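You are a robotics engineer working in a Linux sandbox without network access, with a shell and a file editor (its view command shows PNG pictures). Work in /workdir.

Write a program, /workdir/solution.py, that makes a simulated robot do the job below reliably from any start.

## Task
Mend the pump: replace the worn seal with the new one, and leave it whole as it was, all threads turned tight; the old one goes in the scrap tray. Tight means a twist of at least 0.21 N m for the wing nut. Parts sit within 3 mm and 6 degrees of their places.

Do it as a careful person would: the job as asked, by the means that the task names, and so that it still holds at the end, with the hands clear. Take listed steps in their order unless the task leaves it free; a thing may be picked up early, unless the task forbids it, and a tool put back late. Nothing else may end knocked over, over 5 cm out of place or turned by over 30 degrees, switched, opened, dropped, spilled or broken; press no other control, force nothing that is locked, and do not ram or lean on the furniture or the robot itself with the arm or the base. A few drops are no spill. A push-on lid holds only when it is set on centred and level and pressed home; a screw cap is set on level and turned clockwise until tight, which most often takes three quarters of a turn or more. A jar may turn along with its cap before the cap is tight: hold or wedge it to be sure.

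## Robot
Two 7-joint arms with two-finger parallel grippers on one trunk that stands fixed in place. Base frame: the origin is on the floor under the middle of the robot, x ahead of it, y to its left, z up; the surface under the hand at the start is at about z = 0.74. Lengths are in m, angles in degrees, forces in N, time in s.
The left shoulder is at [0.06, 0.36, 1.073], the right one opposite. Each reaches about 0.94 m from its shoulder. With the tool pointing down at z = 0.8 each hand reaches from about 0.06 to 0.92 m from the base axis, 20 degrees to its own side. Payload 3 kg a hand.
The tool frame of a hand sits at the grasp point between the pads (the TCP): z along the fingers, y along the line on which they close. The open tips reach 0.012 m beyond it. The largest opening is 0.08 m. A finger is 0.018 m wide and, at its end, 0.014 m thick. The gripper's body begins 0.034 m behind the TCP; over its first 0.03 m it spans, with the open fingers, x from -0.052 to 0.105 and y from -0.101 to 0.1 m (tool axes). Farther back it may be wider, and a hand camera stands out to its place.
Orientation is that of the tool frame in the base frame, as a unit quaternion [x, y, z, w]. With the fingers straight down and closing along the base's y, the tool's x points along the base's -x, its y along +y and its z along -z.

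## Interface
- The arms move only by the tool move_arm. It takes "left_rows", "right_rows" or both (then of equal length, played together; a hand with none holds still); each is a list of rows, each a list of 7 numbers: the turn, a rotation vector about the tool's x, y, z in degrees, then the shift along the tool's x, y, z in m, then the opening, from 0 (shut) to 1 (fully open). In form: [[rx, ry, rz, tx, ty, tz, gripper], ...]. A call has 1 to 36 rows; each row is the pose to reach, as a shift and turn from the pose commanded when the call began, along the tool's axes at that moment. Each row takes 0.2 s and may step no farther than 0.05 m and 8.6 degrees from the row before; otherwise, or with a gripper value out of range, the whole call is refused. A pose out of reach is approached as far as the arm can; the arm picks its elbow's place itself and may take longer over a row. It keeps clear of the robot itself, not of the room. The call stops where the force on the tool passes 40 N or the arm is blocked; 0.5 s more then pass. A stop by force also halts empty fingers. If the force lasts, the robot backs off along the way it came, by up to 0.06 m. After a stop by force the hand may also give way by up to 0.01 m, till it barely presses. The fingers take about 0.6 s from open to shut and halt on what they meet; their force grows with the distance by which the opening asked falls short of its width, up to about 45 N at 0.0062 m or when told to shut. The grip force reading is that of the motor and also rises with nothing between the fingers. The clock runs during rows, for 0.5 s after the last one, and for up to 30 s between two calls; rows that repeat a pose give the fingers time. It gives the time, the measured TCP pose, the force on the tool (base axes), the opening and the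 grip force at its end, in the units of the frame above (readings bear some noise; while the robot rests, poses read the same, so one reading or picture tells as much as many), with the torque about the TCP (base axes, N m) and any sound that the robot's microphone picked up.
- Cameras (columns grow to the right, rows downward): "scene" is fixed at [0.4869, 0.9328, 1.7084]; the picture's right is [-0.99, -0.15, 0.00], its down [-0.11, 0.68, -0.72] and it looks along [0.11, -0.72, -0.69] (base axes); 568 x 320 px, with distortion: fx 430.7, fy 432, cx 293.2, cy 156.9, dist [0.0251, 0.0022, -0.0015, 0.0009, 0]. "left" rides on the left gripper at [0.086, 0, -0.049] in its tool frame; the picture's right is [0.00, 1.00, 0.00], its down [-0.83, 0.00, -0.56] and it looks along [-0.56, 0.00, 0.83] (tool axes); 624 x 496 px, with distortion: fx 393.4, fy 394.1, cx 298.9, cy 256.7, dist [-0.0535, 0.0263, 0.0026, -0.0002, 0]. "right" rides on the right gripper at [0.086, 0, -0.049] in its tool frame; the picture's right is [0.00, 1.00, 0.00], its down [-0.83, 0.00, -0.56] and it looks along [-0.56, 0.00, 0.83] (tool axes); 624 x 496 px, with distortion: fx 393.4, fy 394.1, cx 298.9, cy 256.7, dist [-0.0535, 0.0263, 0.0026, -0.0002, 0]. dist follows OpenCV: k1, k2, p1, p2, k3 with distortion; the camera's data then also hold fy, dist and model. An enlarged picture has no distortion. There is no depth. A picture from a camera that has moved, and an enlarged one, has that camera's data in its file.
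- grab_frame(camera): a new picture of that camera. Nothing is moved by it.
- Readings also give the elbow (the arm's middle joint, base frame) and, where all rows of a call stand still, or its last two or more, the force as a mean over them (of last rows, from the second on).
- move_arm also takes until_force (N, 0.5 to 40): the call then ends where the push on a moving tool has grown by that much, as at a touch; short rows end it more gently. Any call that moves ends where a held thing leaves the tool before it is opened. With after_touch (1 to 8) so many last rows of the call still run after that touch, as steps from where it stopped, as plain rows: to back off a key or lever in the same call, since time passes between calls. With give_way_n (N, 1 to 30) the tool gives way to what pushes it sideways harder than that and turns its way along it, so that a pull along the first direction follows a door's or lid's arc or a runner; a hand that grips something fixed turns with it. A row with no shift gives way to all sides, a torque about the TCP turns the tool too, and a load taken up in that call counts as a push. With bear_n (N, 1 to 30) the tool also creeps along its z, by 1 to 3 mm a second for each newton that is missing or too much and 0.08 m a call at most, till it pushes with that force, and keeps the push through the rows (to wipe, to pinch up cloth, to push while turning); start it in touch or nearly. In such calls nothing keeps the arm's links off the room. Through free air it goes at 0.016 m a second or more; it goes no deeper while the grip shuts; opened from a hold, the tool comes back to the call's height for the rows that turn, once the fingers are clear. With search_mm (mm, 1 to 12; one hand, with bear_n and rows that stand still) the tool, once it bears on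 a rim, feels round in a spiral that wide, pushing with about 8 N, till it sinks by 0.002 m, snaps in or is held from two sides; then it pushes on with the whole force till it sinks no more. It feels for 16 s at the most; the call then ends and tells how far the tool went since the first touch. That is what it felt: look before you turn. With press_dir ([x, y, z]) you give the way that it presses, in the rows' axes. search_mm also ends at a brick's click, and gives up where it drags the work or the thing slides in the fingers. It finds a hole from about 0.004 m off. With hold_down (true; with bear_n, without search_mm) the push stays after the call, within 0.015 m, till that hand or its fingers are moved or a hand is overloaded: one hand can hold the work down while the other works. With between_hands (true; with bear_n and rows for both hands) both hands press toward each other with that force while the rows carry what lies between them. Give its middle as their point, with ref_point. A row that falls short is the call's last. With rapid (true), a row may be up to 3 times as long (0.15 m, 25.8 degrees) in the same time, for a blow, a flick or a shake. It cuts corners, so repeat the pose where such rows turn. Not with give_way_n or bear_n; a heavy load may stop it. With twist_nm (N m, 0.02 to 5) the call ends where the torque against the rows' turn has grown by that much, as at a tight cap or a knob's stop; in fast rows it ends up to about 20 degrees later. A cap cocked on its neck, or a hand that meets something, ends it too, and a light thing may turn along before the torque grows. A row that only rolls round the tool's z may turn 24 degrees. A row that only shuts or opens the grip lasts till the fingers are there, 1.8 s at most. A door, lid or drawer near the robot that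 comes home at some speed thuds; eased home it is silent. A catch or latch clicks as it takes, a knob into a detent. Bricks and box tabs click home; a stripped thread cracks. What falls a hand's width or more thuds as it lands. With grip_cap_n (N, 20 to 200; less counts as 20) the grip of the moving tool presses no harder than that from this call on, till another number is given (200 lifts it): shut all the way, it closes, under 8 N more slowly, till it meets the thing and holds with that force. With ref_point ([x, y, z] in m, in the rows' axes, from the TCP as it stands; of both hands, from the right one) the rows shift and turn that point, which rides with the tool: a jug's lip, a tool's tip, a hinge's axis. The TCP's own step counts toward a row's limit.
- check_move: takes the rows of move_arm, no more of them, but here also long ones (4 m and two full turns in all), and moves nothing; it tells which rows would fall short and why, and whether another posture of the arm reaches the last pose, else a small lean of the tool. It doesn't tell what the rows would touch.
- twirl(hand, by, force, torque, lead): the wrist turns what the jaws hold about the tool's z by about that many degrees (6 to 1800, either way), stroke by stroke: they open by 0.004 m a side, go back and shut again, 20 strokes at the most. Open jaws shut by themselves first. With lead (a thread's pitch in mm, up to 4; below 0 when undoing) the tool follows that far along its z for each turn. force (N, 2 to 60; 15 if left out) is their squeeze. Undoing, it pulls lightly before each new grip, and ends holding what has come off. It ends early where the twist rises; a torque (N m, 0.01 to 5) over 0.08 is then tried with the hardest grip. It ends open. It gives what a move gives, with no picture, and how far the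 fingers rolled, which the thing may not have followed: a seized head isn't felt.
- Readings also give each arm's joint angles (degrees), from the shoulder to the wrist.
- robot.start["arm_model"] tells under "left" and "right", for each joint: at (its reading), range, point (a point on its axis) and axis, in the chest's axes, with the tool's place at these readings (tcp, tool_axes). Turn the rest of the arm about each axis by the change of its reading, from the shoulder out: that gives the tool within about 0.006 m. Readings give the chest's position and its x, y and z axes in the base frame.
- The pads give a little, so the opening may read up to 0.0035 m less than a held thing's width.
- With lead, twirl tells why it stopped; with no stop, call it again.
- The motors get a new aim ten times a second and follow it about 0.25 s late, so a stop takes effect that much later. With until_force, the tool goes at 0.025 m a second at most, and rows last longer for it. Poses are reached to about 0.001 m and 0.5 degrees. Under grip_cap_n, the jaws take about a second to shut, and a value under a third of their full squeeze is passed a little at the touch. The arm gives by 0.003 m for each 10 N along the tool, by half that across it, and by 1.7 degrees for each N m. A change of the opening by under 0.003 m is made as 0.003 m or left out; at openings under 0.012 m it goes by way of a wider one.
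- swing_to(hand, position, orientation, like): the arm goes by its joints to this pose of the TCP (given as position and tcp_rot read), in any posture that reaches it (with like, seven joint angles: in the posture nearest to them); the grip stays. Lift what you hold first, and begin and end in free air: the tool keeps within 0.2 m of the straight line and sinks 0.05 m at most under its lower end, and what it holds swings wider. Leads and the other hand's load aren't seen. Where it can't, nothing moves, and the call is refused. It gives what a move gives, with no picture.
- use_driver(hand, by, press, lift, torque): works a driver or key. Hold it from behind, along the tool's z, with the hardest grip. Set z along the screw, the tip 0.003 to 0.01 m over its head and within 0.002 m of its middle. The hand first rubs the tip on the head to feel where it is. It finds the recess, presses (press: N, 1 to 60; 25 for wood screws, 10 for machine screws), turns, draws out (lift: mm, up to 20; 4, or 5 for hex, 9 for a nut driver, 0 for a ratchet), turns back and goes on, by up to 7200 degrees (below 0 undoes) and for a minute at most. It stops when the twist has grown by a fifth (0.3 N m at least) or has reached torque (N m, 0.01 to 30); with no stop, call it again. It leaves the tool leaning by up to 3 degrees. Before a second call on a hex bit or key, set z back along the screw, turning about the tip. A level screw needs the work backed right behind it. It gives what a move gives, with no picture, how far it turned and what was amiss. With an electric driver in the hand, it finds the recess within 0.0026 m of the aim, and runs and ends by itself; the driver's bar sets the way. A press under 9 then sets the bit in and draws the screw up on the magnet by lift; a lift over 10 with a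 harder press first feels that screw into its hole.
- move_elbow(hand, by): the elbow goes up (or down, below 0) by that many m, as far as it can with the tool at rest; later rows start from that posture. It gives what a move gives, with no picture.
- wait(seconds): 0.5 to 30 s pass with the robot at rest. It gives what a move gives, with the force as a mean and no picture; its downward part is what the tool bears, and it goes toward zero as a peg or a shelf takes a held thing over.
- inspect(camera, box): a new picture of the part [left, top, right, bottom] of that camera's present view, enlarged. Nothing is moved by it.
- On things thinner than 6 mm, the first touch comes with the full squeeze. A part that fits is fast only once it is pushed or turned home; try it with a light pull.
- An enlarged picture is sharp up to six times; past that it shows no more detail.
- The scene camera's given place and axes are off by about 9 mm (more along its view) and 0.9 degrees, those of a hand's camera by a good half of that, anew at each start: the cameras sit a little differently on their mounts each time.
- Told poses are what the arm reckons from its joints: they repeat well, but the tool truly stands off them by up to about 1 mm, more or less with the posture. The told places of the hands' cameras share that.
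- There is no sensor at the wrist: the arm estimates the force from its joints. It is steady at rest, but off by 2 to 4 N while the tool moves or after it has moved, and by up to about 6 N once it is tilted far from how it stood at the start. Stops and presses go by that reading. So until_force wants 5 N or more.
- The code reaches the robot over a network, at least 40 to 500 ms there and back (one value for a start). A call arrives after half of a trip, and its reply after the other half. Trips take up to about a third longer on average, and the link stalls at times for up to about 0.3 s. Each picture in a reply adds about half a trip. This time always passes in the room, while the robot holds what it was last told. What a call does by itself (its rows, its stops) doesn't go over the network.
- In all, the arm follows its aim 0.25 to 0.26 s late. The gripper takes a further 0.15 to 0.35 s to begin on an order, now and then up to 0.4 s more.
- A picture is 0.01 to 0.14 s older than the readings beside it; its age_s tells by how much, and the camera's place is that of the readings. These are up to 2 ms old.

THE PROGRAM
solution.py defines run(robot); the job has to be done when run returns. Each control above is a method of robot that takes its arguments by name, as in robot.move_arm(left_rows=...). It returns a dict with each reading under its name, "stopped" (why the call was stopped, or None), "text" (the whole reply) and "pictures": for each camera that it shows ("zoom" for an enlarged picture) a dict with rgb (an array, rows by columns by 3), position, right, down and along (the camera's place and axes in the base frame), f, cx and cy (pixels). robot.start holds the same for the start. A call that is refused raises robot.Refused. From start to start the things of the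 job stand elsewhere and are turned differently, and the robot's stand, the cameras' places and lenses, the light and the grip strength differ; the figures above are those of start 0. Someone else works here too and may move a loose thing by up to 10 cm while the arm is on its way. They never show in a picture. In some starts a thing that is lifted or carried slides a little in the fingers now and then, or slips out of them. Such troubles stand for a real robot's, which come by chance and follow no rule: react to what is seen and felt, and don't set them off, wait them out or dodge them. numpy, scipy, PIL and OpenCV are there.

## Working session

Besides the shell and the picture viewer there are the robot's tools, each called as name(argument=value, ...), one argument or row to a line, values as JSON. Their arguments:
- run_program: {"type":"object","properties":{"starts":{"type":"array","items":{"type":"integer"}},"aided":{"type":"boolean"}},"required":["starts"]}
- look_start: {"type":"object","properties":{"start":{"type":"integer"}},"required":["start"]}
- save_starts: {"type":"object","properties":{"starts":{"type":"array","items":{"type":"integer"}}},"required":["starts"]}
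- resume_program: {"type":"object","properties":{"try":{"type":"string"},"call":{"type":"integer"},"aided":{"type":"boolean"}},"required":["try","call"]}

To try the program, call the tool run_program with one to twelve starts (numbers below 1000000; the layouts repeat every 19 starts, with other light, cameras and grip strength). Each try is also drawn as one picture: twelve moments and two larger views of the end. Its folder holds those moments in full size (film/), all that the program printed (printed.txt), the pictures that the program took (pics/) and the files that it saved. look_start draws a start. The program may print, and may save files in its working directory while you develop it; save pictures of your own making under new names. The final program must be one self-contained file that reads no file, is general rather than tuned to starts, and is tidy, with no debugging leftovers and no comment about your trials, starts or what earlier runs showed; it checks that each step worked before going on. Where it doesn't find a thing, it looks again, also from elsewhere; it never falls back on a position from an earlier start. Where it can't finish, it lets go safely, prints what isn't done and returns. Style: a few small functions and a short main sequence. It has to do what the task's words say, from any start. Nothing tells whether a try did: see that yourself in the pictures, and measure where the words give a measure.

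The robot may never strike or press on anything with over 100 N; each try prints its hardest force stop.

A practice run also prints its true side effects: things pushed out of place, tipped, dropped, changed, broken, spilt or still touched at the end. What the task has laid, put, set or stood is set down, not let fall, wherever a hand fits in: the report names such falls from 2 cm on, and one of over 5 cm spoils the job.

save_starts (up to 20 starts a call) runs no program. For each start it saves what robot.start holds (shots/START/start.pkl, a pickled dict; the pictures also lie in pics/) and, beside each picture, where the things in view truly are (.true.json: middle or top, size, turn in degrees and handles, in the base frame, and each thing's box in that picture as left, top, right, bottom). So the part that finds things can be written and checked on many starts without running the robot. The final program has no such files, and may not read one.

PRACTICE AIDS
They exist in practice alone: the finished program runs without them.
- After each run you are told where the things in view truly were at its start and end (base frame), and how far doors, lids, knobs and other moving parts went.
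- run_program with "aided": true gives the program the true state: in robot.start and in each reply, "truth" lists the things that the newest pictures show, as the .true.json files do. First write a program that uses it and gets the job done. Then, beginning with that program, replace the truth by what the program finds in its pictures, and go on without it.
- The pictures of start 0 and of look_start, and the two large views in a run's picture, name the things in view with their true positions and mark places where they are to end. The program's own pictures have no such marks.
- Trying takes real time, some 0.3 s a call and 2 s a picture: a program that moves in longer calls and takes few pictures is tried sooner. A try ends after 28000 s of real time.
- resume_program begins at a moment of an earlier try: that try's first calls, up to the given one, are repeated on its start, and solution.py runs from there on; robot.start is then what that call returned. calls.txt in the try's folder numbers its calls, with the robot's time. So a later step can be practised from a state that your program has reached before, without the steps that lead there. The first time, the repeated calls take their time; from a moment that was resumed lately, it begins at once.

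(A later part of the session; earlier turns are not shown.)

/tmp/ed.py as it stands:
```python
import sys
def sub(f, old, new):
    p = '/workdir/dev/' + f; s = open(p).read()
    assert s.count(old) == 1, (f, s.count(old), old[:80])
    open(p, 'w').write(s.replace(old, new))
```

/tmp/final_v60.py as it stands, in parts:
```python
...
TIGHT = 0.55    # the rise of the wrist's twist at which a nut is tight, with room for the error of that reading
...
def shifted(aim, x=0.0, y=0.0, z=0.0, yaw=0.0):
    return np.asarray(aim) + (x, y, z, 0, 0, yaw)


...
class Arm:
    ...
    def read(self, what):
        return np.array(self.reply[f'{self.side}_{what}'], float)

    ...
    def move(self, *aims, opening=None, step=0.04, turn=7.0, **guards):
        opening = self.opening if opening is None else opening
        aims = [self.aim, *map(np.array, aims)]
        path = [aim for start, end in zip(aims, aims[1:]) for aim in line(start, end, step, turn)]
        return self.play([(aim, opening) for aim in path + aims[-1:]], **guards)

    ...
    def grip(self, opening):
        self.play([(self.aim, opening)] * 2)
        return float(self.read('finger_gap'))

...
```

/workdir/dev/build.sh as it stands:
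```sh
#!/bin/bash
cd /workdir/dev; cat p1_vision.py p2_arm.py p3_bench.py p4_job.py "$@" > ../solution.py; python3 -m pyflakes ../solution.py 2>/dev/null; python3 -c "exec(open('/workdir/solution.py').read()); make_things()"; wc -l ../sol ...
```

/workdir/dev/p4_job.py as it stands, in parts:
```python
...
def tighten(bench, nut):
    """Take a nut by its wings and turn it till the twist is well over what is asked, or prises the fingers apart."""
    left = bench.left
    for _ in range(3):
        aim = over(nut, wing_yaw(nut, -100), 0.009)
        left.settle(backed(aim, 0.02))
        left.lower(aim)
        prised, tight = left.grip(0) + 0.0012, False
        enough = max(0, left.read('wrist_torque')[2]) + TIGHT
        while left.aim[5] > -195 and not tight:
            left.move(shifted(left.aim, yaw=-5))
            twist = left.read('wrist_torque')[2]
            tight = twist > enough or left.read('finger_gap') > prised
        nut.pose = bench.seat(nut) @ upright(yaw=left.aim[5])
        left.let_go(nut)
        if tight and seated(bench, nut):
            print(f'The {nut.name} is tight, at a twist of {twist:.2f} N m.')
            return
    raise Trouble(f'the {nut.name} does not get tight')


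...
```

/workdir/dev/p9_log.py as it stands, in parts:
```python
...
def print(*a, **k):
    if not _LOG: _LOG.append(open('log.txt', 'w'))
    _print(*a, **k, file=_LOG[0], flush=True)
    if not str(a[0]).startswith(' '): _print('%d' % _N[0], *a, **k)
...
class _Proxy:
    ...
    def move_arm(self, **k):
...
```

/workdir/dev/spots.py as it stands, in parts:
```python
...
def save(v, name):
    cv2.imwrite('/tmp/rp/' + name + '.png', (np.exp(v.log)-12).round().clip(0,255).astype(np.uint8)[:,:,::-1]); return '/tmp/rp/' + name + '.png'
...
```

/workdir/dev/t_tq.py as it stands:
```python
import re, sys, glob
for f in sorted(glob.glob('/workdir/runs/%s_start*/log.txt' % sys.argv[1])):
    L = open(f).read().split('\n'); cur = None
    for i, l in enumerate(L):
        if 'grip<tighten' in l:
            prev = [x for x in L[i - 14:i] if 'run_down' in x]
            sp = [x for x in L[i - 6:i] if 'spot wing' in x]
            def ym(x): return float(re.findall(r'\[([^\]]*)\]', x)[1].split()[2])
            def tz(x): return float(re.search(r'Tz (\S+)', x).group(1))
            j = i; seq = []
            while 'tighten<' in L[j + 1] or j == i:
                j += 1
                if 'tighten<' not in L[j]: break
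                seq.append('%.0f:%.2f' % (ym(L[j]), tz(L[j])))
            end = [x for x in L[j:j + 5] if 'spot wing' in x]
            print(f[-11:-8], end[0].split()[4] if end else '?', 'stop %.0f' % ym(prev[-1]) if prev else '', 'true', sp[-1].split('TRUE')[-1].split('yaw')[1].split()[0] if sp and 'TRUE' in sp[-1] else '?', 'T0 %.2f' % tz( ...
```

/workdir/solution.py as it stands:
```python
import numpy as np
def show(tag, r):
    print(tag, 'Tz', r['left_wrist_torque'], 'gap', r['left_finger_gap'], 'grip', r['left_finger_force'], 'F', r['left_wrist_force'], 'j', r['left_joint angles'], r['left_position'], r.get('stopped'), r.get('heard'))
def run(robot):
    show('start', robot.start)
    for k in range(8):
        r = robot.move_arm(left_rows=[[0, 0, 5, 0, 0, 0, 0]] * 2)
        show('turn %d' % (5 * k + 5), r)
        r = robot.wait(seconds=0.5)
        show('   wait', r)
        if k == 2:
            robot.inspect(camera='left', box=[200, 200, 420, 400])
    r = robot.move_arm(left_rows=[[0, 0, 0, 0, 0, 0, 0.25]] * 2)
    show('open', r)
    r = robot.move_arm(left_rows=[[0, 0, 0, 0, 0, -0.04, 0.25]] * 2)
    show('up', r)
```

```bash
cd /workdir; cp /tmp/final_v60.py solution.py; head -5 runs/067_start546/printed.txt | cut -c1-200; cd dev; python t_tq.py 065 | cut -c1-200; python t_tq.py 064 | cut -c1-200
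```

```text
start Tz [0.28, -0.46, -0.15] gap 0.0021 grip 34.3 F [0.7, -3.1, 0.3] j [-16.1, 27.9, 31.1, 123.1, -24.7, 35.1, 83.7] [0.604, 0.2069, 0.8406] None None
turn 5 Tz [0.32, -0.61, 0.43] gap 0.0027 grip 34.3 F [1.7, -3.6, 1.0] j [-16.7, 28.0, 31.6, 123.2, -25.2, 35.0, 80.4] [0.604, 0.2069, 0.8406] None None
   wait Tz [0.2, -0.56, 0.42] gap 0.0025 grip 34.6 F [1.9, -3.3, 1.1] j [-16.7, 28.0, 31.6, 123.2, -25.3, 34.9, 80.4] [0.604, 0.2069, 0.8406] None None
turn 10 Tz [0.28, -0.4, 0.35] gap 0.0032 grip 34.2 F [1.3, -0.4, 0.9] j [-17.2, 28.3, 32.2, 123.0, -26.2, 35.4, 76.0] [0.604, 0.2068, 0.8407] None None
   wait Tz [0.36, -0.41, 0.31] gap 0.0029 grip 33.9 F [1.3, -0.1, 0.9] j [-17.1, 28.2, 32.1, 122.9, -26.3, 35.5, 76.0] [0.6039, 0.2068, 0.8407] None None
530 3 stop -46 true -23.0 T0 0.17 -27:0.61 -32:0.67 -37:0.84 -> true -35.0
530 2 stop 49 true 48.0 T0 -0.05 44:0.44 39:0.53 34:0.65 -> true 35.0
530 1 stop 55 true 55.0 T0 0.12 51:0.53 46:0.56 41:0.63 36:0.67 31:0.65 26:0.73 -> true 31.0
531 3 stop -50 true -24.0 T0 -0.14 -28:0.42 -33:0.44 -38:0.47 -43:0.60 -> true -39.0
531 2 stop 41 true 46.0 T0 -0.17 41:0.35 36:0.33 32:0.40 26:0.68 -> true 28.0
531 1 stop 28 true 52.0 T0 -0.03 48:0.45 43:0.36 38:0.50 33:0.67 -> true 37.0
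532 3 stop -16 true -18.0 T0 0.27 -22:0.45 -26:0.72 -32:0.69 -36:0.77 -41:0.97 -> true -40.0
532 2 stop 39 true 43.0 T0 0.29 38:0.54 34:0.75 29:0.78 24:0.75 19:0.92 -> true 20.0
532 1 stop 50 true 57.0 T0 0.06 54:0.59 49:0.52 44:0.58 39:0.77 -> true 40.0
533 3 stop -18 true -17.0 T0 0.15 -22:0.34 -27:0.43 -32:0.59 -37:0.69 -42:0.73 -> true -39.0
533 2 stop 51 true 50.0 T0 0.23 46:0.58 41:0.59 36:0.79 -> true 37.0
533 1 stop 29 true -151.0 T0 0.13 24:0.15 19:0.10 14:0.21 9:0.23 4:0.10 -1:0.03 -6:0.09 -11:0.16 -16:0.03 -21:0.02 -26:-0.11 -31:0.01 -36:0.00 -41:0.11 -46:0.15 -51:0.22 -56:0.11 -61:0.10 -66:0.11 -71
534 3 stop -51 true -26.0 T0 -0.07 -30:0.51 -35:0.60 -> true -30.0
534 2 stop 17 true 42.0 T0 -0.06 38:0.48 33:0.51 28:0.53 23:0.61 -> true 28.0
534 1 stop 49 true 54.0 T0 0.11 49:0.38 44:0.46 40:0.40 34:0.55 30:0.57 25:0.56 -> true 32.0
535 3 stop -20 true -16.0 T0 0.27 -21:0.50 -26:0.45 -31:0.53 -36:0.77 -41:0.76 -46:0.69 -51:0.83 -> true -45.0
535 2 stop 21 true 20.0 T0 0.10 15:0.24 10:0.31 6:0.49 1:0.53 -4:0.63 -9:0.62 -14:0.70 -> true -12.0
535 1 stop 61 true 62.0 T0 0.11 57:0.44 52:0.55 47:0.48 43:0.67 -> true 44.0
536 3 stop -49 true -25.0 T0 -0.03 -29:0.64 -> true -27.0
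536 2 stop 7 true 26.0 T0 0.16 22:0.66 18:0.71 -> true 25.0
536 1 stop 62 true 66.0 T0 0.03 62:0.40 57:0.52 52:0.61 -> true 53.0
537 3 stop -11 true -13.0 T0 0.05 -17:0.30 -22:0.40 -27:0.50 -32:0.51 -37:0.63 -> true -35.0
537 2 stop 46 true 48.0 T0 0.16 43:0.37 38:0.44 33:0.62 28:0.65 23:0.74 -> true 26.0
537 1 stop 19 true 43.0 T0 0.00 39:0.75 -> true 42.0
538 3 stop -22 true -13.0 T0 -0.09 -17:0.33 -22:0.42 -26:0.41 -31:0.49 -36:0.52 -41:0.67 -> true -35.0
538 2 stop 8 true 32.0 T0 -0.02 28:0.45 23:0.52 18:0.58 -> true 22.0
538 1 stop 62 true 64.0 T0 0.30 59:0.33 54:0.38 50:0.45 44:0.51 40:0.46 35:0.61 -> true 41.0
539 3 stop -46 true -23.0 T0 0.06 -27:0.41 -32:0.70 -> true -31.0
539 2 stop 38 true 47.0 T0 0.30 42:0.46 37:0.47 32:0.51 28:0.69 23:0.67 18:0.72 13:0.83 -> true 19.0
539 1 stop 31 true 54.0 T0 -0.04 50:0.49 45:0.77 -> true 47.0
540 3 stop -21 true -15.0 T0 0.01 -19:0.37 -24:0.50 -29:0.63 -> true -28.0
540 2 stop 43 true 48.0 T0 0.14 43:0.54 38:0.56 33:0.62 28:0.70 -> true 30.0
540 1 stop 55 true 54.0 T0 0.11 49:0.47 45:0.55 40:0.50 35:0.74 -> true 36.0
541 3 stop -51 true -27.0 T0 0.02 -31:0.68 -> true -30.0
541 2 stop 41 true 47.0 T0 -0.02 43:0.38 38:0.37 33:0.66 -> true 35.0
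541 1 stop 32 true 55.0 T0 0.03 51:0.57 46:0.59 -> true 48.0
510 3 stop -59 true -33.0 T0 -0.08 -37:0.57 -> true -34.0
510 2 stop 22 true -159.0 T0 -0.09 17:-0.07 12:-0.02 7:-0.04 2:-0.04 -3:-0.09 -8:-0.05 -13:0.08 -18:0.09 -23:0.03 -28:-0.02 -33:0.11 -38:0.13 -43:0.11 -48:0.00 -53:-0.06 -58:-0.09 -63:-0.16 -68:-0.14 
510 1 stop 60 true 64.0 T0 -0.01 59:0.36 54:0.37 50:0.43 44:0.54 40:0.49 35:0.54 30:0.57 -> true 38.0
519 3 stop -20 true -15.0 T0 0.04 -19:0.33 -24:0.47 -29:0.69 -> true -27.0
519 2 stop 46 true 50.0 T0 -0.05 46:0.39 41:0.68 -> true 42.0
519 1 stop 16 true 38.0 T0 0.22 34:0.74 29:0.74 24:0.88 -> true 31.0
520 3 stop -15 true -12.0 T0 0.04 -18:0.20 -22:0.33 -28:0.37 -32:0.52 -37:0.54 -42:0.53 -> true -34.0
520 2 stop 50 true 51.0 T0 -0.12 46:0.26 41:0.32 37:0.36 32:0.50 27:0.51 22:0.47 -> true 29.0
520 1 stop -100 true 81.0 T0 -0.08 -104:-0.03 -108:0.24 -114:0.23 -118:0.35 -123:0.39 -128:0.48 -133:0.61 -> true 49.0
521 3 stop -18 true -16.0 T0 -0.20 -19:0.35 -24:0.44 -29:0.51 -34:0.60 -> true -32.0
521 2 stop -10 true -10.0 T0 0.16 -15:0.32 -20:0.39 -25:0.46 -30:0.41 -35:0.44 -39:0.64 -44:0.77 -> true -41.0
521 1 stop 59 true 62.0 T0 -0.05 59:0.27 54:0.28 49:0.38 44:0.43 39:0.60 -> true 41.0
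522 ? stop -59 true 121.0 T0 0.11 -64:0.16 -69:0.03 -74:0.23 -79:0.20 -84:0.27 -89:0.33 -94:0.22 -99:0.11 -104:-0.02 -109:0.20 -114:0.18 -119:0.09 -124:0.18 -129:0.11 -134:0.01 -139:0.20 -144:0.02 -14
522 3  true ? T0 0.43 -24:0.61 -28:0.66 -33:0.62 -38:0.59 -43:0.83 -48:0.84 -53:0.72 -> true -45.0
522 2 stop 15 true 40.0 T0 0.10 36:0.52 31:0.79 -> true 32.0
522 1 stop 29 true 54.0 T0 -0.12 50:0.54 46:0.76 -> true 47.0
523 3 stop -54 true -28.0 T0 -0.01 -31:0.50 -36:0.67 -> true -31.0
523 2 stop 9 true 33.0 T0 0.10 29:0.66 -> true 32.0
523 1 stop 66 true 63.0 T0 0.09 59:0.40 54:0.30 49:0.53 44:0.56 40:0.67 -> true 43.0
524 3 stop -18 true -17.0 T0 0.06 -22:0.56 -26:0.49 -31:0.54 -36:0.66 -> true -34.0
524 2 stop 42 true 46.0 T0 0.15 41:0.49 36:0.57 31:0.62 26:0.57 22:0.68 16:0.80 -> true 21.0
524 1 stop 56 true 61.0 T0 0.02 56:0.47 51:0.63 -> true 52.0
525 3 stop -17 true -16.0 T0 0.23 -21:0.55 -26:0.52 -31:0.58 -35:0.68 -40:0.68 -46:0.66 -50:0.89 -> true -45.0
525 2 stop 45 true 47.0 T0 0.07 42:0.41 37:0.41 32:0.43 27:0.60 22:0.68 -> true 24.0
525 1 stop 30 true 54.0 T0 -0.08 50:0.40 45:0.48 40:0.76 -> true 42.0
526 3 stop -52 true -26.0 T0 0.06 -30:0.62 -> true -28.0
526 2 stop 7 true 17.0 T0 0.15 14:0.66 9:0.76 -> true 16.0
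526 1 stop 62 true 66.0 T0 0.23 62:0.51 57:0.71 52:0.74 47:0.81 -> true 49.0
527 3 stop -17 true -17.0 T0 0.09 -21:0.53 -26:0.68 -> true -25.0
527 2 stop 20 true 33.0 T0 0.09 29:0.70 -> true 31.0
527 1 stop 32 true 56.0 T0 0.03 52:0.72 -> true 53.0
528 3 stop -18 true -16.0 T0 0.27 -20:0.68 -25:0.84 -> true -23.0
528 2 stop 6 true 31.0 T0 0.13 28:0.79 -> true 29.0
528 1 stop 57 true 62.0 T0 0.30 58:0.62 53:0.67 48:0.68 43:0.70 38:0.72 33:0.85 28:1.01 -> true 35.0
529 3 stop -16 true -16.0 T0 0.15 -21:0.36 -26:0.52 -31:0.56 -35:0.63 -40:0.70 -45:0.65 -50:0.79 -> true -45.0
529 2 stop 46 true 46.0 T0 -0.01 42:0.51 37:0.50 32:0.62 -> true 34.0
529 1 stop 18 true 40.0 T0 -0.07 36:0.62 -> true 39.0
```

```bash
cd /workdir/dev; cat > /tmp/e61.py <<'EOF'
exec(open('/tmp/ed.py').read())
sub('p4_job.py', """        prised, tight = left.grip(0) + 0.0012, False
        enough = max(0, left.read('wrist_torque')[2]) + TIGHT
        while left.aim[5] > -195 and not tight:
            left.move(shifted(left.aim, yaw=-5))
            twist = left.read('wrist_torque')[2]
            tight = twist > enough or left.read('finger_gap') > prised
""", """        prised, tight = left.grip(0) + 0.003, False
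        twists = [max(0, left.read('wrist_torque')[2])]
        while left.aim[5] > -195 and not tight:
            left.move(shifted(left.aim, yaw=-5))
            twists.append(left.read('wrist_torque')[2])
            twist = np.mean(twists[-2:])
            tight = twist > twists[0] + TIGHT or left.read('finger_gap') > prised
""")
EOF
python /tmp/e61.py; ./build.sh; diff /tmp/final_v60.py ../solution.py; mkdir -p old/v61; cp p[1-4]_*.py old/v61/
```

```text
1341 ../solution.py
1263,1264c1263,1264
<         prised, tight = left.grip(0) + 0.0012, False
<         enough = max(0, left.read('wrist_torque')[2]) + TIGHT
---
>         prised, tight = left.grip(0) + 0.003, False
>         twists = [max(0, left.read('wrist_torque')[2])]
1267,1268c1267,1269
<             twist = left.read('wrist_torque')[2]
<             tight = twist > enough or left.read('finger_gap') > prised
---
>             twists.append(left.read('wrist_torque')[2])
>             twist = np.mean(twists[-2:])
>             tight = twist > twists[0] + TIGHT or left.read('finger_gap') > prised
```

run_program(
  starts=[554,555,556,557,558,559,560,561,562,563,564,565],
  aided=false,
)

```text
start 554: the program ran to its end; ended at 1024 s after 414 calls; force stops 0; side effects: none; picture: runs/068_start554/film.png
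truly, at the start (base frame, m): new seal middle [0.814, 0.094, 0.747], turned 124.0 degrees; three eared casing middle [0.676, 0.11, 0.823], turned -90.0 degrees; wing nut middle [0.726, 0.11, 0.826], turned -90.0 degrees; wing nut middle [0.653, 0.156, 0.826], turned -90.0 degrees; wing nut middle [0.653, 0.064, 0.826], turned -90.0 degrees; scrap top [0.57, -0.021, 0.744], turned -33.0 degrees; scrap tray middle [0.57, -0.021, 0.751], turned -33.0 degrees
truly, at the end (base frame, m): new seal middle [0.674, 0.11, 0.796], turned 75.0 degrees; three eared casing middle [0.676, 0.111, 0.823], turned -90.0 degrees; wing nut middle [0.726, 0.11, 0.826], turned -47.0 degrees; wing nut middle [0.653, 0.156, 0.826], turned 41.0 degrees; wing nut middle [0.653, 0.064, 0.826], turned 30.0 degrees; worn seal middle [0.571, -0.019, 0.751], turned -87.0 degrees; scrap top [0.57, -0.021, 0.744], turned -33.0 degrees
The wing nut 3 is tight, at a twist of 0.82 N m.
The wing nut 2 is tight, at a twist of 0.69 N m.
The wing nut 1 is tight, at a twist of 0.83 N m.
The pump is mended and the worn seal is in the tray.

start 555: the program ran to its end; ended at 1010 s after 401 calls; force stops 0; side effects: none; picture: runs/068_start555/film.png
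truly, at the start (base frame, m): new seal middle [0.691, -0.028, 0.747], turned 32.0 degrees; three eared casing middle [0.676, 0.16, 0.823], turned -90.0 degrees; impeller retainer middle [0.675, 0.16, 0.828], turned -90.0 degrees; wing nut middle [0.726, 0.16, 0.826], turned -90.0 degrees; wing nut middle [0.653, 0.206, 0.826], turned -90.0 degrees; wing nut middle [0.653, 0.114, 0.826], turned -90.0 degrees; scrap top [0.548, 0.119, 0.744], turned 92.0 degrees; scrap tray middle [0.548, 0.119, 0.751], turned 92.0 degrees; leaflet middle [0.894, 0.183, 0.873], turned -89.0 degrees
truly, at the end (base frame, m): three eared casing middle [0.676, 0.16, 0.823], turned -89.0 degrees; impeller retainer middle [0.675, 0.16, 0.828], turned -93.0 degrees; wing nut middle [0.726, 0.16, 0.826], turned -43.0 degrees; wing nut middle [0.653, 0.206, 0.826], turned 21.0 degrees; wing nut middle [0.653, 0.114, 0.826], turned 14.0 degrees; worn seal middle [0.549, 0.117, 0.751], turned -66.0 degrees; scrap top [0.548, 0.119, 0.744], turned 92.0 degrees
The wing nut 3 is tight, at a twist of 0.56 N m.
The wing nut 2 is tight, at a twist of 0.64 N m.
The wing nut 1 is tight, at a twist of 0.66 N m.
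The pump is mended and the worn seal is in the tray.

start 556: the program ran to its end; ended at 1002 s after 395 calls; force stops 1, the hardest at 40 N; side effects: none; picture: runs/068_start556/film.png
truly, at the start (base frame, m): new seal middle [0.511, 0.159, 0.747], turned 53.0 degrees; three eared casing middle [0.626, 0.21, 0.823], turned -90.0 degrees; wing nut middle [0.676, 0.21, 0.826], turned -90.0 degrees; wing nut middle [0.603, 0.256, 0.826], turned -90.0 degrees; wing nut middle [0.603, 0.164, 0.826], turned -90.0 degrees; scrap top [0.62, -0.009, 0.744], turned 46.0 degrees; scrap tray middle [0.62, -0.009, 0.751], turned 46.0 degrees
truly, at the end (base frame, m): new seal middle [0.625, 0.21, 0.796], turned 48.0 degrees; three eared casing middle [0.626, 0.21, 0.823], turned -90.0 degrees; wing nut middle [0.676, 0.21, 0.826], turned -33.0 degrees; wing nut middle [0.603, 0.256, 0.826], turned 41.0 degrees; wing nut middle [0.603, 0.164, 0.826], turned 33.0 degrees; worn seal middle [0.621, -0.011, 0.751], turned -134.0 degrees; scrap top [0.62, -0.009, 0.744], turned 46.0 degrees
The wing nut 3 is tight, at a twist of 0.58 N m.
The wing nut 2 is tight, at a twist of 0.57 N m.
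The wing nut 1 is tight, at a twist of 0.58 N m.
The pump is mended and the worn seal is in the tray.

start 557: the program ran to its end; ended at 973 s after 399 calls; force stops 0; side effects: none; picture: runs/068_start557/film.png
truly, at the start (base frame, m): new seal middle [0.67, 0.148, 0.747], turned -25.0 degrees; three eared casing middle [0.626, 0.06, 0.823], turned -90.0 degrees; wing nut middle [0.676, 0.06, 0.826], turned -90.0 degrees; wing nut middle [0.603, 0.106, 0.826], turned -90.0 degrees; wing nut middle [0.603, 0.014, 0.826], turned -90.0 degrees; scrap top [0.602, -0.1, 0.744], turned -124.0 degrees; scrap tray middle [0.602, -0.1, 0.751], turned -124.0 degrees
truly, at the end (base frame, m): new seal middle [0.625, 0.06, 0.796], turned 50.0 degrees; three eared casing middle [0.626, 0.06, 0.823], turned -90.0 degrees; wing nut middle [0.676, 0.06, 0.826], turned -33.0 degrees; wing nut middle [0.603, 0.106, 0.826], turned 43.0 degrees; wing nut middle [0.603, 0.014, 0.826], turned 21.0 degrees; worn seal middle [0.601, -0.1, 0.751], turned -113.0 degrees; scrap top [0.602, -0.1, 0.744], turned -124.0 degrees
The wing nut 3 is tight, at a twist of 0.65 N m.
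The wing nut 2 is tight, at a twist of 0.64 N m.
The wing nut 1 is tight, at a twist of 0.62 N m.
The pump is mended and the worn seal is in the tray.

start 558: the program ran to its end; ended at 1270 s after 497 calls; force stops 0; side effects: none; picture: runs/068_start558/film.png
truly, at the start (base frame, m): new seal middle [0.772, 0.233, 0.747], turned 15.0 degrees; three eared casing middle [0.726, 0.11, 0.823], turned -90.0 degrees; wing nut middle [0.776, 0.11, 0.826], turned -90.0 degrees; wing nut middle [0.703, 0.156, 0.826], turned -90.0 degrees; wing nut middle [0.703, 0.064, 0.826], turned -90.0 degrees; scrap top [0.785, -0.14, 0.744], turned -90.0 degrees; scrap tray middle [0.785, -0.14, 0.751], turned -90.0 degrees
truly, at the end (base frame, m): new seal middle [0.725, 0.11, 0.796], turned 70.0 degrees; three eared casing middle [0.726, 0.11, 0.823], turned -90.0 degrees; wing nut middle [0.776, 0.11, 0.826], turned -39.0 degrees; wing nut middle [0.703, 0.156, 0.826], turned 20.0 degrees; wing nut middle [0.703, 0.064, 0.826], turned 22.0 degrees; worn seal middle [0.787, -0.138, 0.751], turned -94.0 degrees; scrap top [0.785, -0.14, 0.744], turned -90.0 degrees
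The wing nut 3 is tight, at a twist of 0.65 N m.
The wing nut 2 is tight, at a twist of 0.58 N m.
Trying again: the wing nut 1 is not where it was
Trying again: the wing nut 1 left the fingers
Trying again: the wing nut 1 left the fingers
The wing nut 1 is tight, at a twist of 0.72 N m.
The pump is mended and the worn seal is in the tray.

start 559: the program ran to its end; ended at 1096 s after 410 calls; force stops 0; side effects: none; picture: runs/068_start559/film.png
truly, at the start (base frame, m): new seal middle [0.677, -0.128, 0.747], turned 56.0 degrees; three eared casing middle [0.726, 0.01, 0.823], turned -90.0 degrees; wing nut middle [0.776, 0.01, 0.826], turned -90.0 degrees; wing nut middle [0.703, 0.056, 0.826], turned -90.0 degrees; wing nut middle [0.703, -0.036, 0.826], turned -90.0 degrees; scrap top [0.785, -0.24, 0.744], turned -90.0 degrees; scrap tray middle [0.785, -0.24, 0.751], turned -90.0 degrees
truly, at the end (base frame, m): three eared casing middle [0.726, 0.01, 0.823], turned -90.0 degrees; wing nut middle [0.776, 0.01, 0.826], turned -39.0 degrees; wing nut middle [0.703, 0.056, 0.826], turned 43.0 degrees; wing nut middle [0.703, -0.036, 0.826], turned 31.0 degrees; worn seal middle [0.787, -0.238, 0.751], turned -91.0 degrees; scrap top [0.785, -0.24, 0.744], turned -90.0 degrees
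The wing nut 3 is tight, at a twist of 0.76 N m.
The wing nut 2 is tight, at a twist of 0.58 N m.
The wing nut 1 is tight, at a twist of 0.57 N m.
The pump is mended and the worn seal is in the tray.

start 560: the program ran to its end; ended at 1020 s after 402 calls; force stops 0; side effects: none; picture: runs/068_start560/film.png
truly, at the start (base frame, m): new seal middle [0.667, 0.271, 0.747], turned -58.0 degrees; three eared casing middle [0.626, 0.11, 0.823], turned -90.0 degrees; impeller retainer middle [0.625, 0.11, 0.828], turned -90.0 degrees; wing nut middle [0.676, 0.11, 0.826], turned -90.0 degrees; wing nut middle [0.603, 0.156, 0.826], turned -90.0 degrees; wing nut middle [0.603, 0.064, 0.826], turned -90.0 degrees; scrap top [0.613, -0.048, 0.744], turned 125.0 degrees; scrap tray middle [0.613, -0.048, 0.751], turned 125.0 degrees; leaflet middle [0.888, -0.016, 0.873], turned -93.0 degrees
truly, at the end (base frame, m): new seal middle [0.625, 0.109, 0.796], turned -62.0 degrees; three eared casing middle [0.626, 0.11, 0.823], turned -90.0 degrees; impeller retainer middle [0.625, 0.11, 0.828], turned -93.0 degrees; wing nut middle [0.676, 0.11, 0.826], turned -32.0 degrees; wing nut middle [0.603, 0.156, 0.826], turned 44.0 degrees; wing nut middle [0.603, 0.064, 0.826], turned 25.0 degrees; worn seal middle [0.613, -0.047, 0.751], turned -114.0 degrees; scrap top [0.613, -0.048, 0.744], turned 125.0 degrees
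The wing nut 3 is tight, at a twist of 0.57 N m.
The wing nut 2 is tight, at a twist of 0.56 N m.
The wing nut 1 is tight, at a twist of 0.62 N m.
The pump is mended and the worn seal is in the tray.

start 561: the program ran to its end; ended at 1161 s after 429 calls; force stops 0; side effects: none; picture: runs/068_start561/film.png
truly, at the start (base frame, m): new seal middle [0.543, -0.044, 0.747], turned 39.0 degrees; three eared casing middle [0.726, 0.06, 0.823], turned -90.0 degrees; wing nut middle [0.776, 0.06, 0.826], turned -90.0 degrees; wing nut middle [0.703, 0.106, 0.826], turned -90.0 degrees; wing nut middle [0.703, 0.014, 0.826], turned -90.0 degrees; scrap top [0.749, -0.166, 0.744], turned 164.0 degrees; scrap tray middle [0.749, -0.166, 0.751], turned 164.0 degrees; leaflet middle [0.963, 0.021, 0.873], turned -84.0 degrees
truly, at the end (base frame, m): three eared casing middle [0.726, 0.06, 0.823], turned -90.0 degrees; wing nut middle [0.776, 0.06, 0.826], turned -36.0 degrees; wing nut middle [0.703, 0.106, 0.826], turned 34.0 degrees; wing nut middle [0.703, 0.014, 0.826], turned 24.0 degrees; worn seal middle [0.746, -0.166, 0.751], turned -95.0 degrees; scrap top [0.749, -0.166, 0.744], turned 164.0 degrees
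Trying again: the wing nut 2 left the fingers
The wing nut 3 is tight, at a twist of 0.61 N m.
The wing nut 2 is tight, at a twist of 0.68 N m.
The wing nut 1 is tight, at a twist of 0.77 N m.
The pump is mended and the worn seal is in the tray.

start 562: the program ran to its end; ended at 1135 s after 413 calls; force stops 0; side effects: none; picture: runs/068_start562/film.png
truly, at the start (base frame, m): new seal middle [0.657, 0.157, 0.747], turned 103.0 degrees; three eared casing middle [0.726, 0.01, 0.823], turned -90.0 degrees; impeller retainer middle [0.725, 0.01, 0.828], turned -90.0 degrees; wing nut middle [0.776, 0.01, 0.826], turned -90.0 degrees; wing nut middle [0.703, 0.056, 0.826], turned -90.0 degrees; wing nut middle [0.703, -0.036, 0.826], turned -90.0 degrees; scrap top [0.601, -0.11, 0.744], turned -14.0 degrees; scrap tray middle [0.601, -0.11, 0.751], turned -14.0 degrees
truly, at the end (base frame, m): new seal middle [0.725, 0.01, 0.796], turned 97.0 degrees; three eared casing middle [0.726, 0.01, 0.823], turned -90.0 degrees; impeller retainer middle [0.725, 0.01, 0.828], turned -94.0 degrees; wing nut middle [0.776, 0.01, 0.826], turned -37.0 degrees; wing nut middle [0.703, 0.056, 0.826], turned 46.0 degrees; wing nut middle [0.703, -0.036, 0.826], turned 25.0 degrees; worn seal middle [0.598, -0.108, 0.751], turned -104.0 degrees; scrap top [0.601, -0.11, 0.744], turned -14.0 degrees
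Trying again: the wing nut 2 left the fingers
The wing nut 3 is tight, at a twist of 0.61 N m.
The wing nut 2 is tight, at a twist of 0.56 N m.
The wing nut 1 is tight, at a twist of 0.58 N m.
The pump is mended and the worn seal is in the tray.

start 563: the program ran to its end; ended at 1148 s after 428 calls; force stops 0; side effects: none; picture: runs/068_start563/film.png
truly, at the start (base frame, m): new seal middle [0.655, -0.117, 0.747], turned -174.0 degrees; three eared casing middle [0.676, 0.01, 0.823], turned -90.0 degrees; impeller retainer middle [0.675, 0.01, 0.828], turned -90.0 degrees; wing nut middle [0.726, 0.01, 0.826], turned -90.0 degrees; wing nut middle [0.653, 0.056, 0.826], turned -90.0 degrees; wing nut middle [0.653, -0.036, 0.826], turned -90.0 degrees; scrap top [0.735, -0.24, 0.744], turned -90.0 degrees; scrap tray middle [0.735, -0.24, 0.751], turned -90.0 degrees
truly, at the end (base frame, m): new seal middle [0.675, 0.01, 0.796], turned -133.0 degrees; three eared casing middle [0.676, 0.009, 0.823], turned -90.0 degrees; impeller retainer middle [0.675, 0.01, 0.828], turned -93.0 degrees; wing nut middle [0.726, 0.01, 0.826], turned -144.0 degrees; wing nut middle [0.653, 0.056, 0.826], turned 56.0 degrees; wing nut middle [0.653, -0.036, 0.826], turned 19.0 degrees; worn seal middle [0.738, -0.245, 0.751], turned -83.0 degrees; scrap top [0.735, -0.24, 0.744], turned -90.0 degrees
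The wing nut 3 is tight, at a twist of 0.60 N m.
The wing nut 2 is tight, at a twist of 0.78 N m.
The wing nut 1 is tight, at a twist of 0.59 N m.
The pump is mended and the worn seal is in the tray.

start 564: the program ran to its end; ended at 1111 s after 414 calls; force stops 0; side effects: none; picture: runs/068_start564/film.png
truly, at the start (base frame, m): new seal middle [0.609, 0.215, 0.747], turned 60.0 degrees; three eared casing middle [0.626, 0.06, 0.823], turned -90.0 degrees; impeller retainer middle [0.625, 0.06, 0.828], turned -90.0 degrees; wing nut middle [0.676, 0.06, 0.826], turned -90.0 degrees; wing nut middle [0.603, 0.106, 0.826], turned -90.0 degrees; wing nut middle [0.603, 0.014, 0.826], turned -90.0 degrees; scrap top [0.685, -0.19, 0.744], turned -90.0 degrees; scrap tray middle [0.685, -0.19, 0.751], turned -90.0 degrees; leaflet middle [0.851, 0.149, 0.873], turned -82.0 degrees
truly, at the end (base frame, m): new seal middle [0.625, 0.06, 0.796], turned 70.0 degrees; three eared casing middle [0.626, 0.06, 0.823], turned -89.0 degrees; impeller retainer middle [0.625, 0.06, 0.828], turned -93.0 degrees; wing nut middle [0.676, 0.06, 0.826], turned -44.0 degrees; wing nut middle [0.603, 0.106, 0.826], turned 31.0 degrees; wing nut middle [0.603, 0.014, 0.826], turned 17.0 degrees; worn seal middle [0.688, -0.189, 0.751], turned -86.0 degrees; scrap top [0.685, -0.19, 0.744], turned -90.0 degrees
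The wing nut 3 is tight, at a twist of 0.59 N m.
The wing nut 2 is tight, at a twist of 0.64 N m.
The wing nut 1 is tight, at a twist of 0.58 N m.
The pump is mended and the worn seal is in the tray.

start 565: the program ran to its end; ended at 1148 s after 484 calls; force stops 0; side effects: none; picture: runs/068_start565/film.png
truly, at the start (base frame, m): new seal middle [0.607, 0.007, 0.747], turned 66.0 degrees; three eared casing middle [0.626, 0.16, 0.823], turned -90.0 degrees; impeller retainer middle [0.625, 0.16, 0.828], turned -90.0 degrees; wing nut middle [0.676, 0.16, 0.826], turned -90.0 degrees; wing nut middle [0.603, 0.206, 0.826], turned -90.0 degrees; wing nut middle [0.603, 0.114, 0.826], turned -90.0 degrees; scrap top [0.685, -0.09, 0.744], turned -90.0 degrees; scrap tray middle [0.685, -0.09, 0.751], turned -90.0 degrees; leaflet middle [0.902, 0.129, 0.873], turned -92.0 degrees
truly, at the end (base frame, m): three eared casing middle [0.626, 0.16, 0.823], turned -89.0 degrees; impeller retainer middle [0.625, 0.16, 0.828], turned -92.0 degrees; wing nut middle [0.676, 0.16, 0.826], turned -32.0 degrees; wing nut middle [0.603, 0.206, 0.826], turned 43.0 degrees; wing nut middle [0.603, 0.114, 0.826], turned 17.0 degrees; worn seal middle [0.686, -0.088, 0.751], turned -87.0 degrees; scrap top [0.685, -0.09, 0.744], turned -90.0 degrees
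Trying again: the impeller left the fingers
Trying again: the impeller left the fingers
The wing nut 3 is tight, at a twist of 0.71 N m.
The wing nut 2 is tight, at a twist of 0.81 N m.
The wing nut 1 is tight, at a twist of 0.66 N m.
The pump is mended and the worn seal is in the tray.
```

```bash
cd /workdir/runs; for s in 555 559 561 563 565; do echo == $s; ls 068_start$s/pics | grep png | tr '\n' ' ' | tail -c 700; echo; done; grep -n inspect 068_start563/calls.txt | tail -25 | tr '\n' ';'
```

```text
== 555
2_zoom.png 014_zoom.png 017_zoom.png 019_zoom.png 022_zoom.png 024_zoom.png 027_zoom.png 029_zoom.png 038_zoom.png 041_zoom.png 043_zoom.png 047_zoom.png 050_zoom.png 080_zoom.png 082_zoom.png 085_zoom.png 113_zoom.png 115_zoom.png 117_zoom.png 144_zoom.png 146_zoom.png 157_zoom.png 162_zoom.png 173_zoom.png 175_zoom.png 183_zoom.png 190_zoom.png 192_zoom.png 203_zoom.png 204_zoom.png 206_zoom.png 213_zoom.png 222_zoom.png 224_zoom.png 231_zoom.png 238_zoom.png 241_zoom.png 248_zoom.png 260_zoom.png 262_zoom.png 270_zoom.png 277_zoom.png 279_zoom.png 287_zoom.png 321_zoom.png 335_zoom.png 337_zoom.png 344_zoom.png 378_zoom.png 394_zoom.png 396_zoom.png 403_zoom.png 436_zoom.png 446_zoom.png 
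== 559
7_zoom.png 019_zoom.png 022_zoom.png 024_zoom.png 027_zoom.png 030_zoom.png 039_zoom.png 042_zoom.png 044_zoom.png 048_zoom.png 051_zoom.png 081_zoom.png 083_zoom.png 086_zoom.png 113_zoom.png 116_zoom.png 118_zoom.png 144_zoom.png 146_zoom.png 157_zoom.png 160_zoom.png 170_zoom.png 172_zoom.png 181_zoom.png 186_zoom.png 189_zoom.png 199_zoom.png 203_zoom.png 213_zoom.png 214_zoom.png 218_zoom.png 225_zoom.png 232_zoom.png 234_zoom.png 242_zoom.png 249_zoom.png 251_zoom.png 259_zoom.png 279_zoom.png 282_zoom.png 289_zoom.png 296_zoom.png 298_zoom.png 306_zoom.png 339_zoom.png 351_zoom.png 353_zoom.png 361_zoom.png 394_zoom.png 405_zoom.png 407_zoom.png 415_zoom.png 447_zoom.png 457_zoom.png 
== 561
3_zoom.png 114_zoom.png 115_zoom.png 116_zoom.png 117_zoom.png 119_zoom.png 120_zoom.png 121_zoom.png 122_zoom.png 123_zoom.png 124_zoom.png 125_zoom.png 128_zoom.png 130_zoom.png 133_zoom.png 136_zoom.png 139_zoom.png 164_zoom.png 167_zoom.png 177_zoom.png 180_zoom.png 190_zoom.png 192_zoom.png 201_zoom.png 206_zoom.png 208_zoom.png 219_zoom.png 222_zoom.png 233_zoom.png 234_zoom.png 237_zoom.png 245_zoom.png 252_zoom.png 254_zoom.png 261_zoom.png 269_zoom.png 271_zoom.png 278_zoom.png 295_zoom.png 297_zoom.png 304_zoom.png 312_zoom.png 314_zoom.png 321_zoom.png 354_zoom.png 367_zoom.png 369_zoom.png 376_zoom.png 409_zoom.png 420_zoom.png 422_zoom.png 430_zoom.png 462_zoom.png 477_zoom.png 
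== 563
7_zoom.png 019_zoom.png 022_zoom.png 024_zoom.png 027_zoom.png 030_zoom.png 039_zoom.png 042_zoom.png 044_zoom.png 048_zoom.png 051_zoom.png 081_zoom.png 083_zoom.png 086_zoom.png 114_zoom.png 116_zoom.png 118_zoom.png 144_zoom.png 146_zoom.png 158_zoom.png 161_zoom.png 171_zoom.png 173_zoom.png 182_zoom.png 187_zoom.png 189_zoom.png 200_zoom.png 204_zoom.png 214_zoom.png 215_zoom.png 219_zoom.png 226_zoom.png 233_zoom.png 235_zoom.png 243_zoom.png 250_zoom.png 252_zoom.png 260_zoom.png 276_zoom.png 278_zoom.png 286_zoom.png 293_zoom.png 295_zoom.png 303_zoom.png 334_zoom.png 372_zoom.png 374_zoom.png 382_zoom.png 415_zoom.png 424_zoom.png 426_zoom.png 433_zoom.png 466_zoom.png 475_zoom.png 
== 565
4_zoom.png 266_zoom.png 276_zoom.png 277_zoom.png 278_zoom.png 279_zoom.png 280_zoom.png 281_zoom.png 283_zoom.png 284_zoom.png 285_zoom.png 286_zoom.png 287_zoom.png 288_zoom.png 289_zoom.png 290_zoom.png 291_zoom.png 292_zoom.png 293_zoom.png 294_zoom.png 295_zoom.png 296_zoom.png 297_zoom.png 298_zoom.png 299_zoom.png 300_zoom.png 301_zoom.png 302_zoom.png 303_zoom.png 304_zoom.png 305_zoom.png 306_zoom.png 308_zoom.png 311_zoom.png 318_zoom.png 325_zoom.png 327_zoom.png 335_zoom.png 350_zoom.png 352_zoom.png 360_zoom.png 368_zoom.png 370_zoom.png 377_zoom.png 410_zoom.png 420_zoom.png 422_zoom.png 429_zoom.png 463_zoom.png 478_zoom.png 480_zoom.png 488_zoom.png 521_zoom.png 532_zoom.png 
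179:179 573.7 s inspect;182:182 585.0 s inspect;189:189 597.1 s inspect;196:196 608.8 s inspect;198:198 613.2 s inspect;205:205 626.0 s inspect;212:212 637.1 s inspect;214:214 643.3 s inspect;221:221 656.0 s inspect;237:237 676.7 s inspect;239:239 682.1 s inspect;246:246 696.8 s inspect;253:253 708.5 s inspect;255:255 713.8 s inspect;262:262 726.6 s inspect;291:291 821.8 s inspect;328:328 874.1 s inspect;330:330 882.8 s inspect;337:337 896.6 s inspect;368:368 998.1 s inspect;377:377 1011.5 s inspect;379:379 1016.3 s inspect;386:386 1030.0 s inspect;417:417 1129.0 s inspect;426:426 1141.5 s inspect;
```

```bash
cd /workdir; sed -n 260,330p runs/068_start563/calls.txt | tr '\n' ';'; cp solution.py /tmp/final_v61.py; cat > solution.py <<'EOF'
import numpy as np
from scipy.spatial.transform import Rotation
def show(tag, r):
    m = Rotation.from_quat(r['left_tcp_rot']).as_matrix()
    print(tag, 'yaw %.0f' % np.degrees(np.arctan2(-m[1, 0], -m[0, 0])), 'Tz', r['left_wrist_torque'][2], 'gap', r['left_finger_gap'], 'grip', r['left_finger_force'], 'j7', r['left_joint angles'][6], 'z', r['left_position'][2], r.get('stopped') or '', r.get('heard') or '')
def run(robot):
    show('start', robot.start)
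    for k in range(16):
        r = robot.move_arm(left_rows=[[0, 0, 5, 0, 0, 0, 0]] * 2)
        show('%d' % (316 + k), r)
        if r['left_finger_gap'] > 0.007: break
    show('open', robot.move_arm(left_rows=[[0, 0, 0, 0, 0, 0, 0.25]] * 2))
    show('up', robot.move_arm(left_rows=[[0, 0, 0, 0, 0, -0.04, 0.25]] * 2))
EOF
python - <<'EOF'
from PIL import Image, ImageDraw
R='/workdir/runs/068_start%d/pics/%s_zoom.png'
items=[(555,'213'),(555,'222'),(559,'225'),(559,'232'),(561,'245'),(561,'252'),(563,'334'),(563,'372')]
W=Image.new('RGB',(4*312,2*248))
for i,(s,n) in enumerate(items):
    im=Image.open(R%(s,n)).convert('RGB').resize((312,248)); ImageDraw.Draw(im).text((4,4),'%d %s'%(s,n),fill='yellow'); W.paste(im,((i%4)*312,(i//4)*248))
W.save('/tmp/m68.png')
EOF
```

```text
260 722.5 s move_arm;261 726.2 s move_arm;262 726.6 s inspect;263 728.2 s move_arm;264 729.2 s swing_to;265 731.3 s move_arm;266 733.9 s move_arm;267 738.6 s move_arm;268 741.0 s move_arm;269 745.8 s move_arm;270 748.3 s move_arm;271 753.4 s move_arm;272 757.0 s move_arm;273 761.8 s move_arm;274 764.3 s move_arm;275 769.2 s move_arm;276 771.6 s move_arm;277 776.8 s move_arm;278 780.0 s move_arm;279 784.9 s move_arm;280 788.5 s move_arm;281 793.0 s move_arm;282 795.5 s move_arm;283 800.4 s move_arm;284 802.9 s move_arm;285 807.8 s move_arm;286 810.3 s move_arm;287 814.9 s move_arm;288 818.6 s move_arm;289 820.1 s move_arm;290 821.5 s move_arm;291 821.8 s inspect;292 829.0 s move_arm;293 830.1 s swing_to;294 832.5 s move_arm;295 834.2 s move_arm;296 835.4 s move_arm;297 836.7 s move_arm;298 837.9 s move_arm;299 839.1 s move_arm;300 840.3 s move_arm;301 841.5 s move_arm;302 842.8 s move_arm;303 844.0 s move_arm;304 845.2 s move_arm;305 846.5 s move_arm;306 847.7 s move_arm;307 848.9 s move_arm;308 850.1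 s move_arm;309 851.3 s move_arm;310 852.5 s move_arm;311 853.7 s move_arm;312 855.0 s move_arm;313 856.2 s move_arm;314 857.5 s move_arm;315 858.7 s move_arm;316 860.0 s move_arm;317 861.2 s move_arm;318 862.4 s move_arm;319 863.6 s move_arm;320 864.8 s move_arm;321 866.1 s move_arm;322 867.3 s move_arm;323 868.5 s move_arm;324 869.7 s move_arm;325 871.0 s move_arm;326 872.4 s move_arm;327 873.8 s move_arm;328 874.1 s inspect;329 882.5 s move_arm;330 882.8 s inspect;
```

resume_program(
  try="runs/068_start563",
  call=315,
  aided=true,
)

```text
start 563: the program ran to its end; ended at 881 s after 18 calls; force stops 0; side effects: none; picture: runs/069_start563/film.png
truly, at the start (base frame, m): new seal middle [0.655, -0.117, 0.747], turned -174.0 degrees; three eared casing middle [0.676, 0.01, 0.823], turned -90.0 degrees; impeller retainer middle [0.675, 0.01, 0.828], turned -90.0 degrees; wing nut middle [0.726, 0.01, 0.826], turned -90.0 degrees; wing nut middle [0.653, 0.056, 0.826], turned -90.0 degrees; wing nut middle [0.653, -0.036, 0.826], turned -90.0 degrees; scrap top [0.735, -0.24, 0.744], turned -90.0 degrees; scrap tray middle [0.735, -0.24, 0.751], turned -90.0 degrees
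truly, at the end (base frame, m): new seal middle [0.675, 0.01, 0.796], turned -133.0 degrees; three eared casing middle [0.676, 0.009, 0.823], turned -90.0 degrees; wing nut middle [0.726, 0.01, 0.826], turned -159.0 degrees; wing nut middle [0.495, 0.05, 0.748], turned -19.0 degrees; wing nut middle [0.496, -0.03, 0.748], turned -19.0 degrees; worn seal middle [0.738, -0.245, 0.751], turned -83.0 degrees; scrap top [0.735, -0.24, 0.744], turned -90.0 degrees; leaflet middle [0.947, 0.014, 0.873], turned -87.0 degrees; scrap tray middle [0.735, -0.24, 0.751], turned -90.0 degrees
start yaw -100 Tz 0.04 gap 0.0021 grip 38.7 j7 -67.8 z 0.8414  
316 yaw -105 Tz 0.18 gap 0.0021 grip 39.6 j7 -72.2 z 0.8414  
317 yaw -110 Tz 0.25 gap 0.0021 grip 38.7 j7 -76.8 z 0.8414  
318 yaw -115 Tz 0.38 gap 0.0021 grip 38.9 j7 -81.2 z 0.8414  
319 yaw -120 Tz 0.17 gap 0.0021 grip 38.6 j7 -85.7 z 0.8414  
320 yaw -124 Tz 0.42 gap 0.0021 grip 39.1 j7 -90.2 z 0.8414  
321 yaw -129 Tz 0.56 gap 0.0021 grip 39.1 j7 -94.6 z 0.8414  
322 yaw -134 Tz 0.29 gap 0.0023 grip 39.1 j7 -99.2 z 0.8414  
323 yaw -139 Tz 0.62 gap 0.0023 grip 39.1 j7 -103.7 z 0.8414  
324 yaw -144 Tz 0.58 gap 0.0025 grip 39.0 j7 -108.1 z 0.8414  
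325 yaw -149 Tz 0.65 gap 0.0027 grip 38.8 j7 -113.0 z 0.8414  
326 yaw -154 Tz 0.78 gap 0.0034 grip 38.9 j7 -118.3 z 0.8415  
327 yaw -159 Tz 0.66 gap 0.0044 grip 39.1 j7 -122.9 z 0.8415  
328 yaw -164 Tz 0.59 gap 0.0053 grip 38.8 j7 -127.4 z 0.8415  
329 yaw -169 Tz 0.69 gap 0.0063 grip 39.1 j7 -132.1 z 0.8415  
330 yaw -174 Tz 1.02 gap 0.007 grip 39.5 j7 -136.6 z 0.8415  
331 yaw -179 Tz 0.88 gap 0.008 grip 38.8 j7 -141.2 z 0.8416  
open yaw 180 Tz 0.23 gap 0.0199 grip 0.1 j7 -142.7 z 0.8415  
up yaw 180 Tz -0.02 gap 0.0199 grip 0.1 j7 -142.9 z 0.8818
```

View /tmp/m68.png

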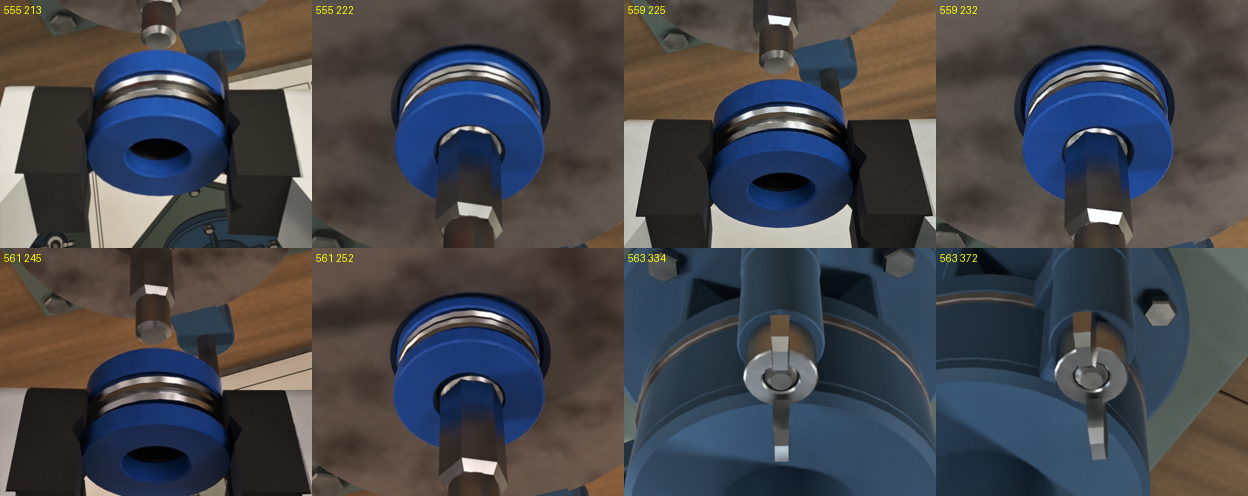

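```bash
cd /workdir; cp /tmp/final_v61.py solution.py; cmp solution.py runs/068_start554/solution.py && echo same; cat > dev/inner.py <<'EOF'
import sys, glob, numpy as np
from PIL import Image, ImageDraw
dirs = sorted(glob.glob('/workdir/runs/%s_start*' % sys.argv[1]))
def load(f): return np.asarray(Image.open(f).convert('RGB').resize((48, 38)), float)
def norm(a):
    a = np.log(a + 12); a = a - a.mean(axis=(0, 1)); return a / np.linalg.norm(a)
ref = sorted(glob.glob('/workdir/runs/068_start554/pics/*_zoom.png'))
refs = [norm(load(ref[k])) for k in (-22, -19, -16)]
W = Image.new('RGB', (6 * 208, 166 * ((len(dirs) + 1) // 2)))
for i, d in enumerate(dirs):
    fs = sorted(glob.glob(d + '/pics/*_zoom.png'), key=lambda f: int(f.split('/')[-1].split('_')[0]))
    ims = [norm(load(f)) for f in fs]
    for j, r in enumerate(refs):
        sc = np.array([(r * a).sum() for a in ims]); sc[:len(sc) // 3] = -1
        k = max(np.flatnonzero(sc > sc.max() - 0.08))
        im = Image.open(fs[k]).convert('RGB').resize((208, 166))
        ImageDraw.Draw(im).text((3, 3), '%s %s (%d)' % (d[-3:], fs[k].split('/')[-1][:3], k - len(fs)), fill='yellow')
        W.paste(im, (((i % 2) * 3 + j) * 208, (i // 2) * 166))
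W.save('/tmp/inner.png')
EOF
python dev/inner.py 068
```

```text
same
```

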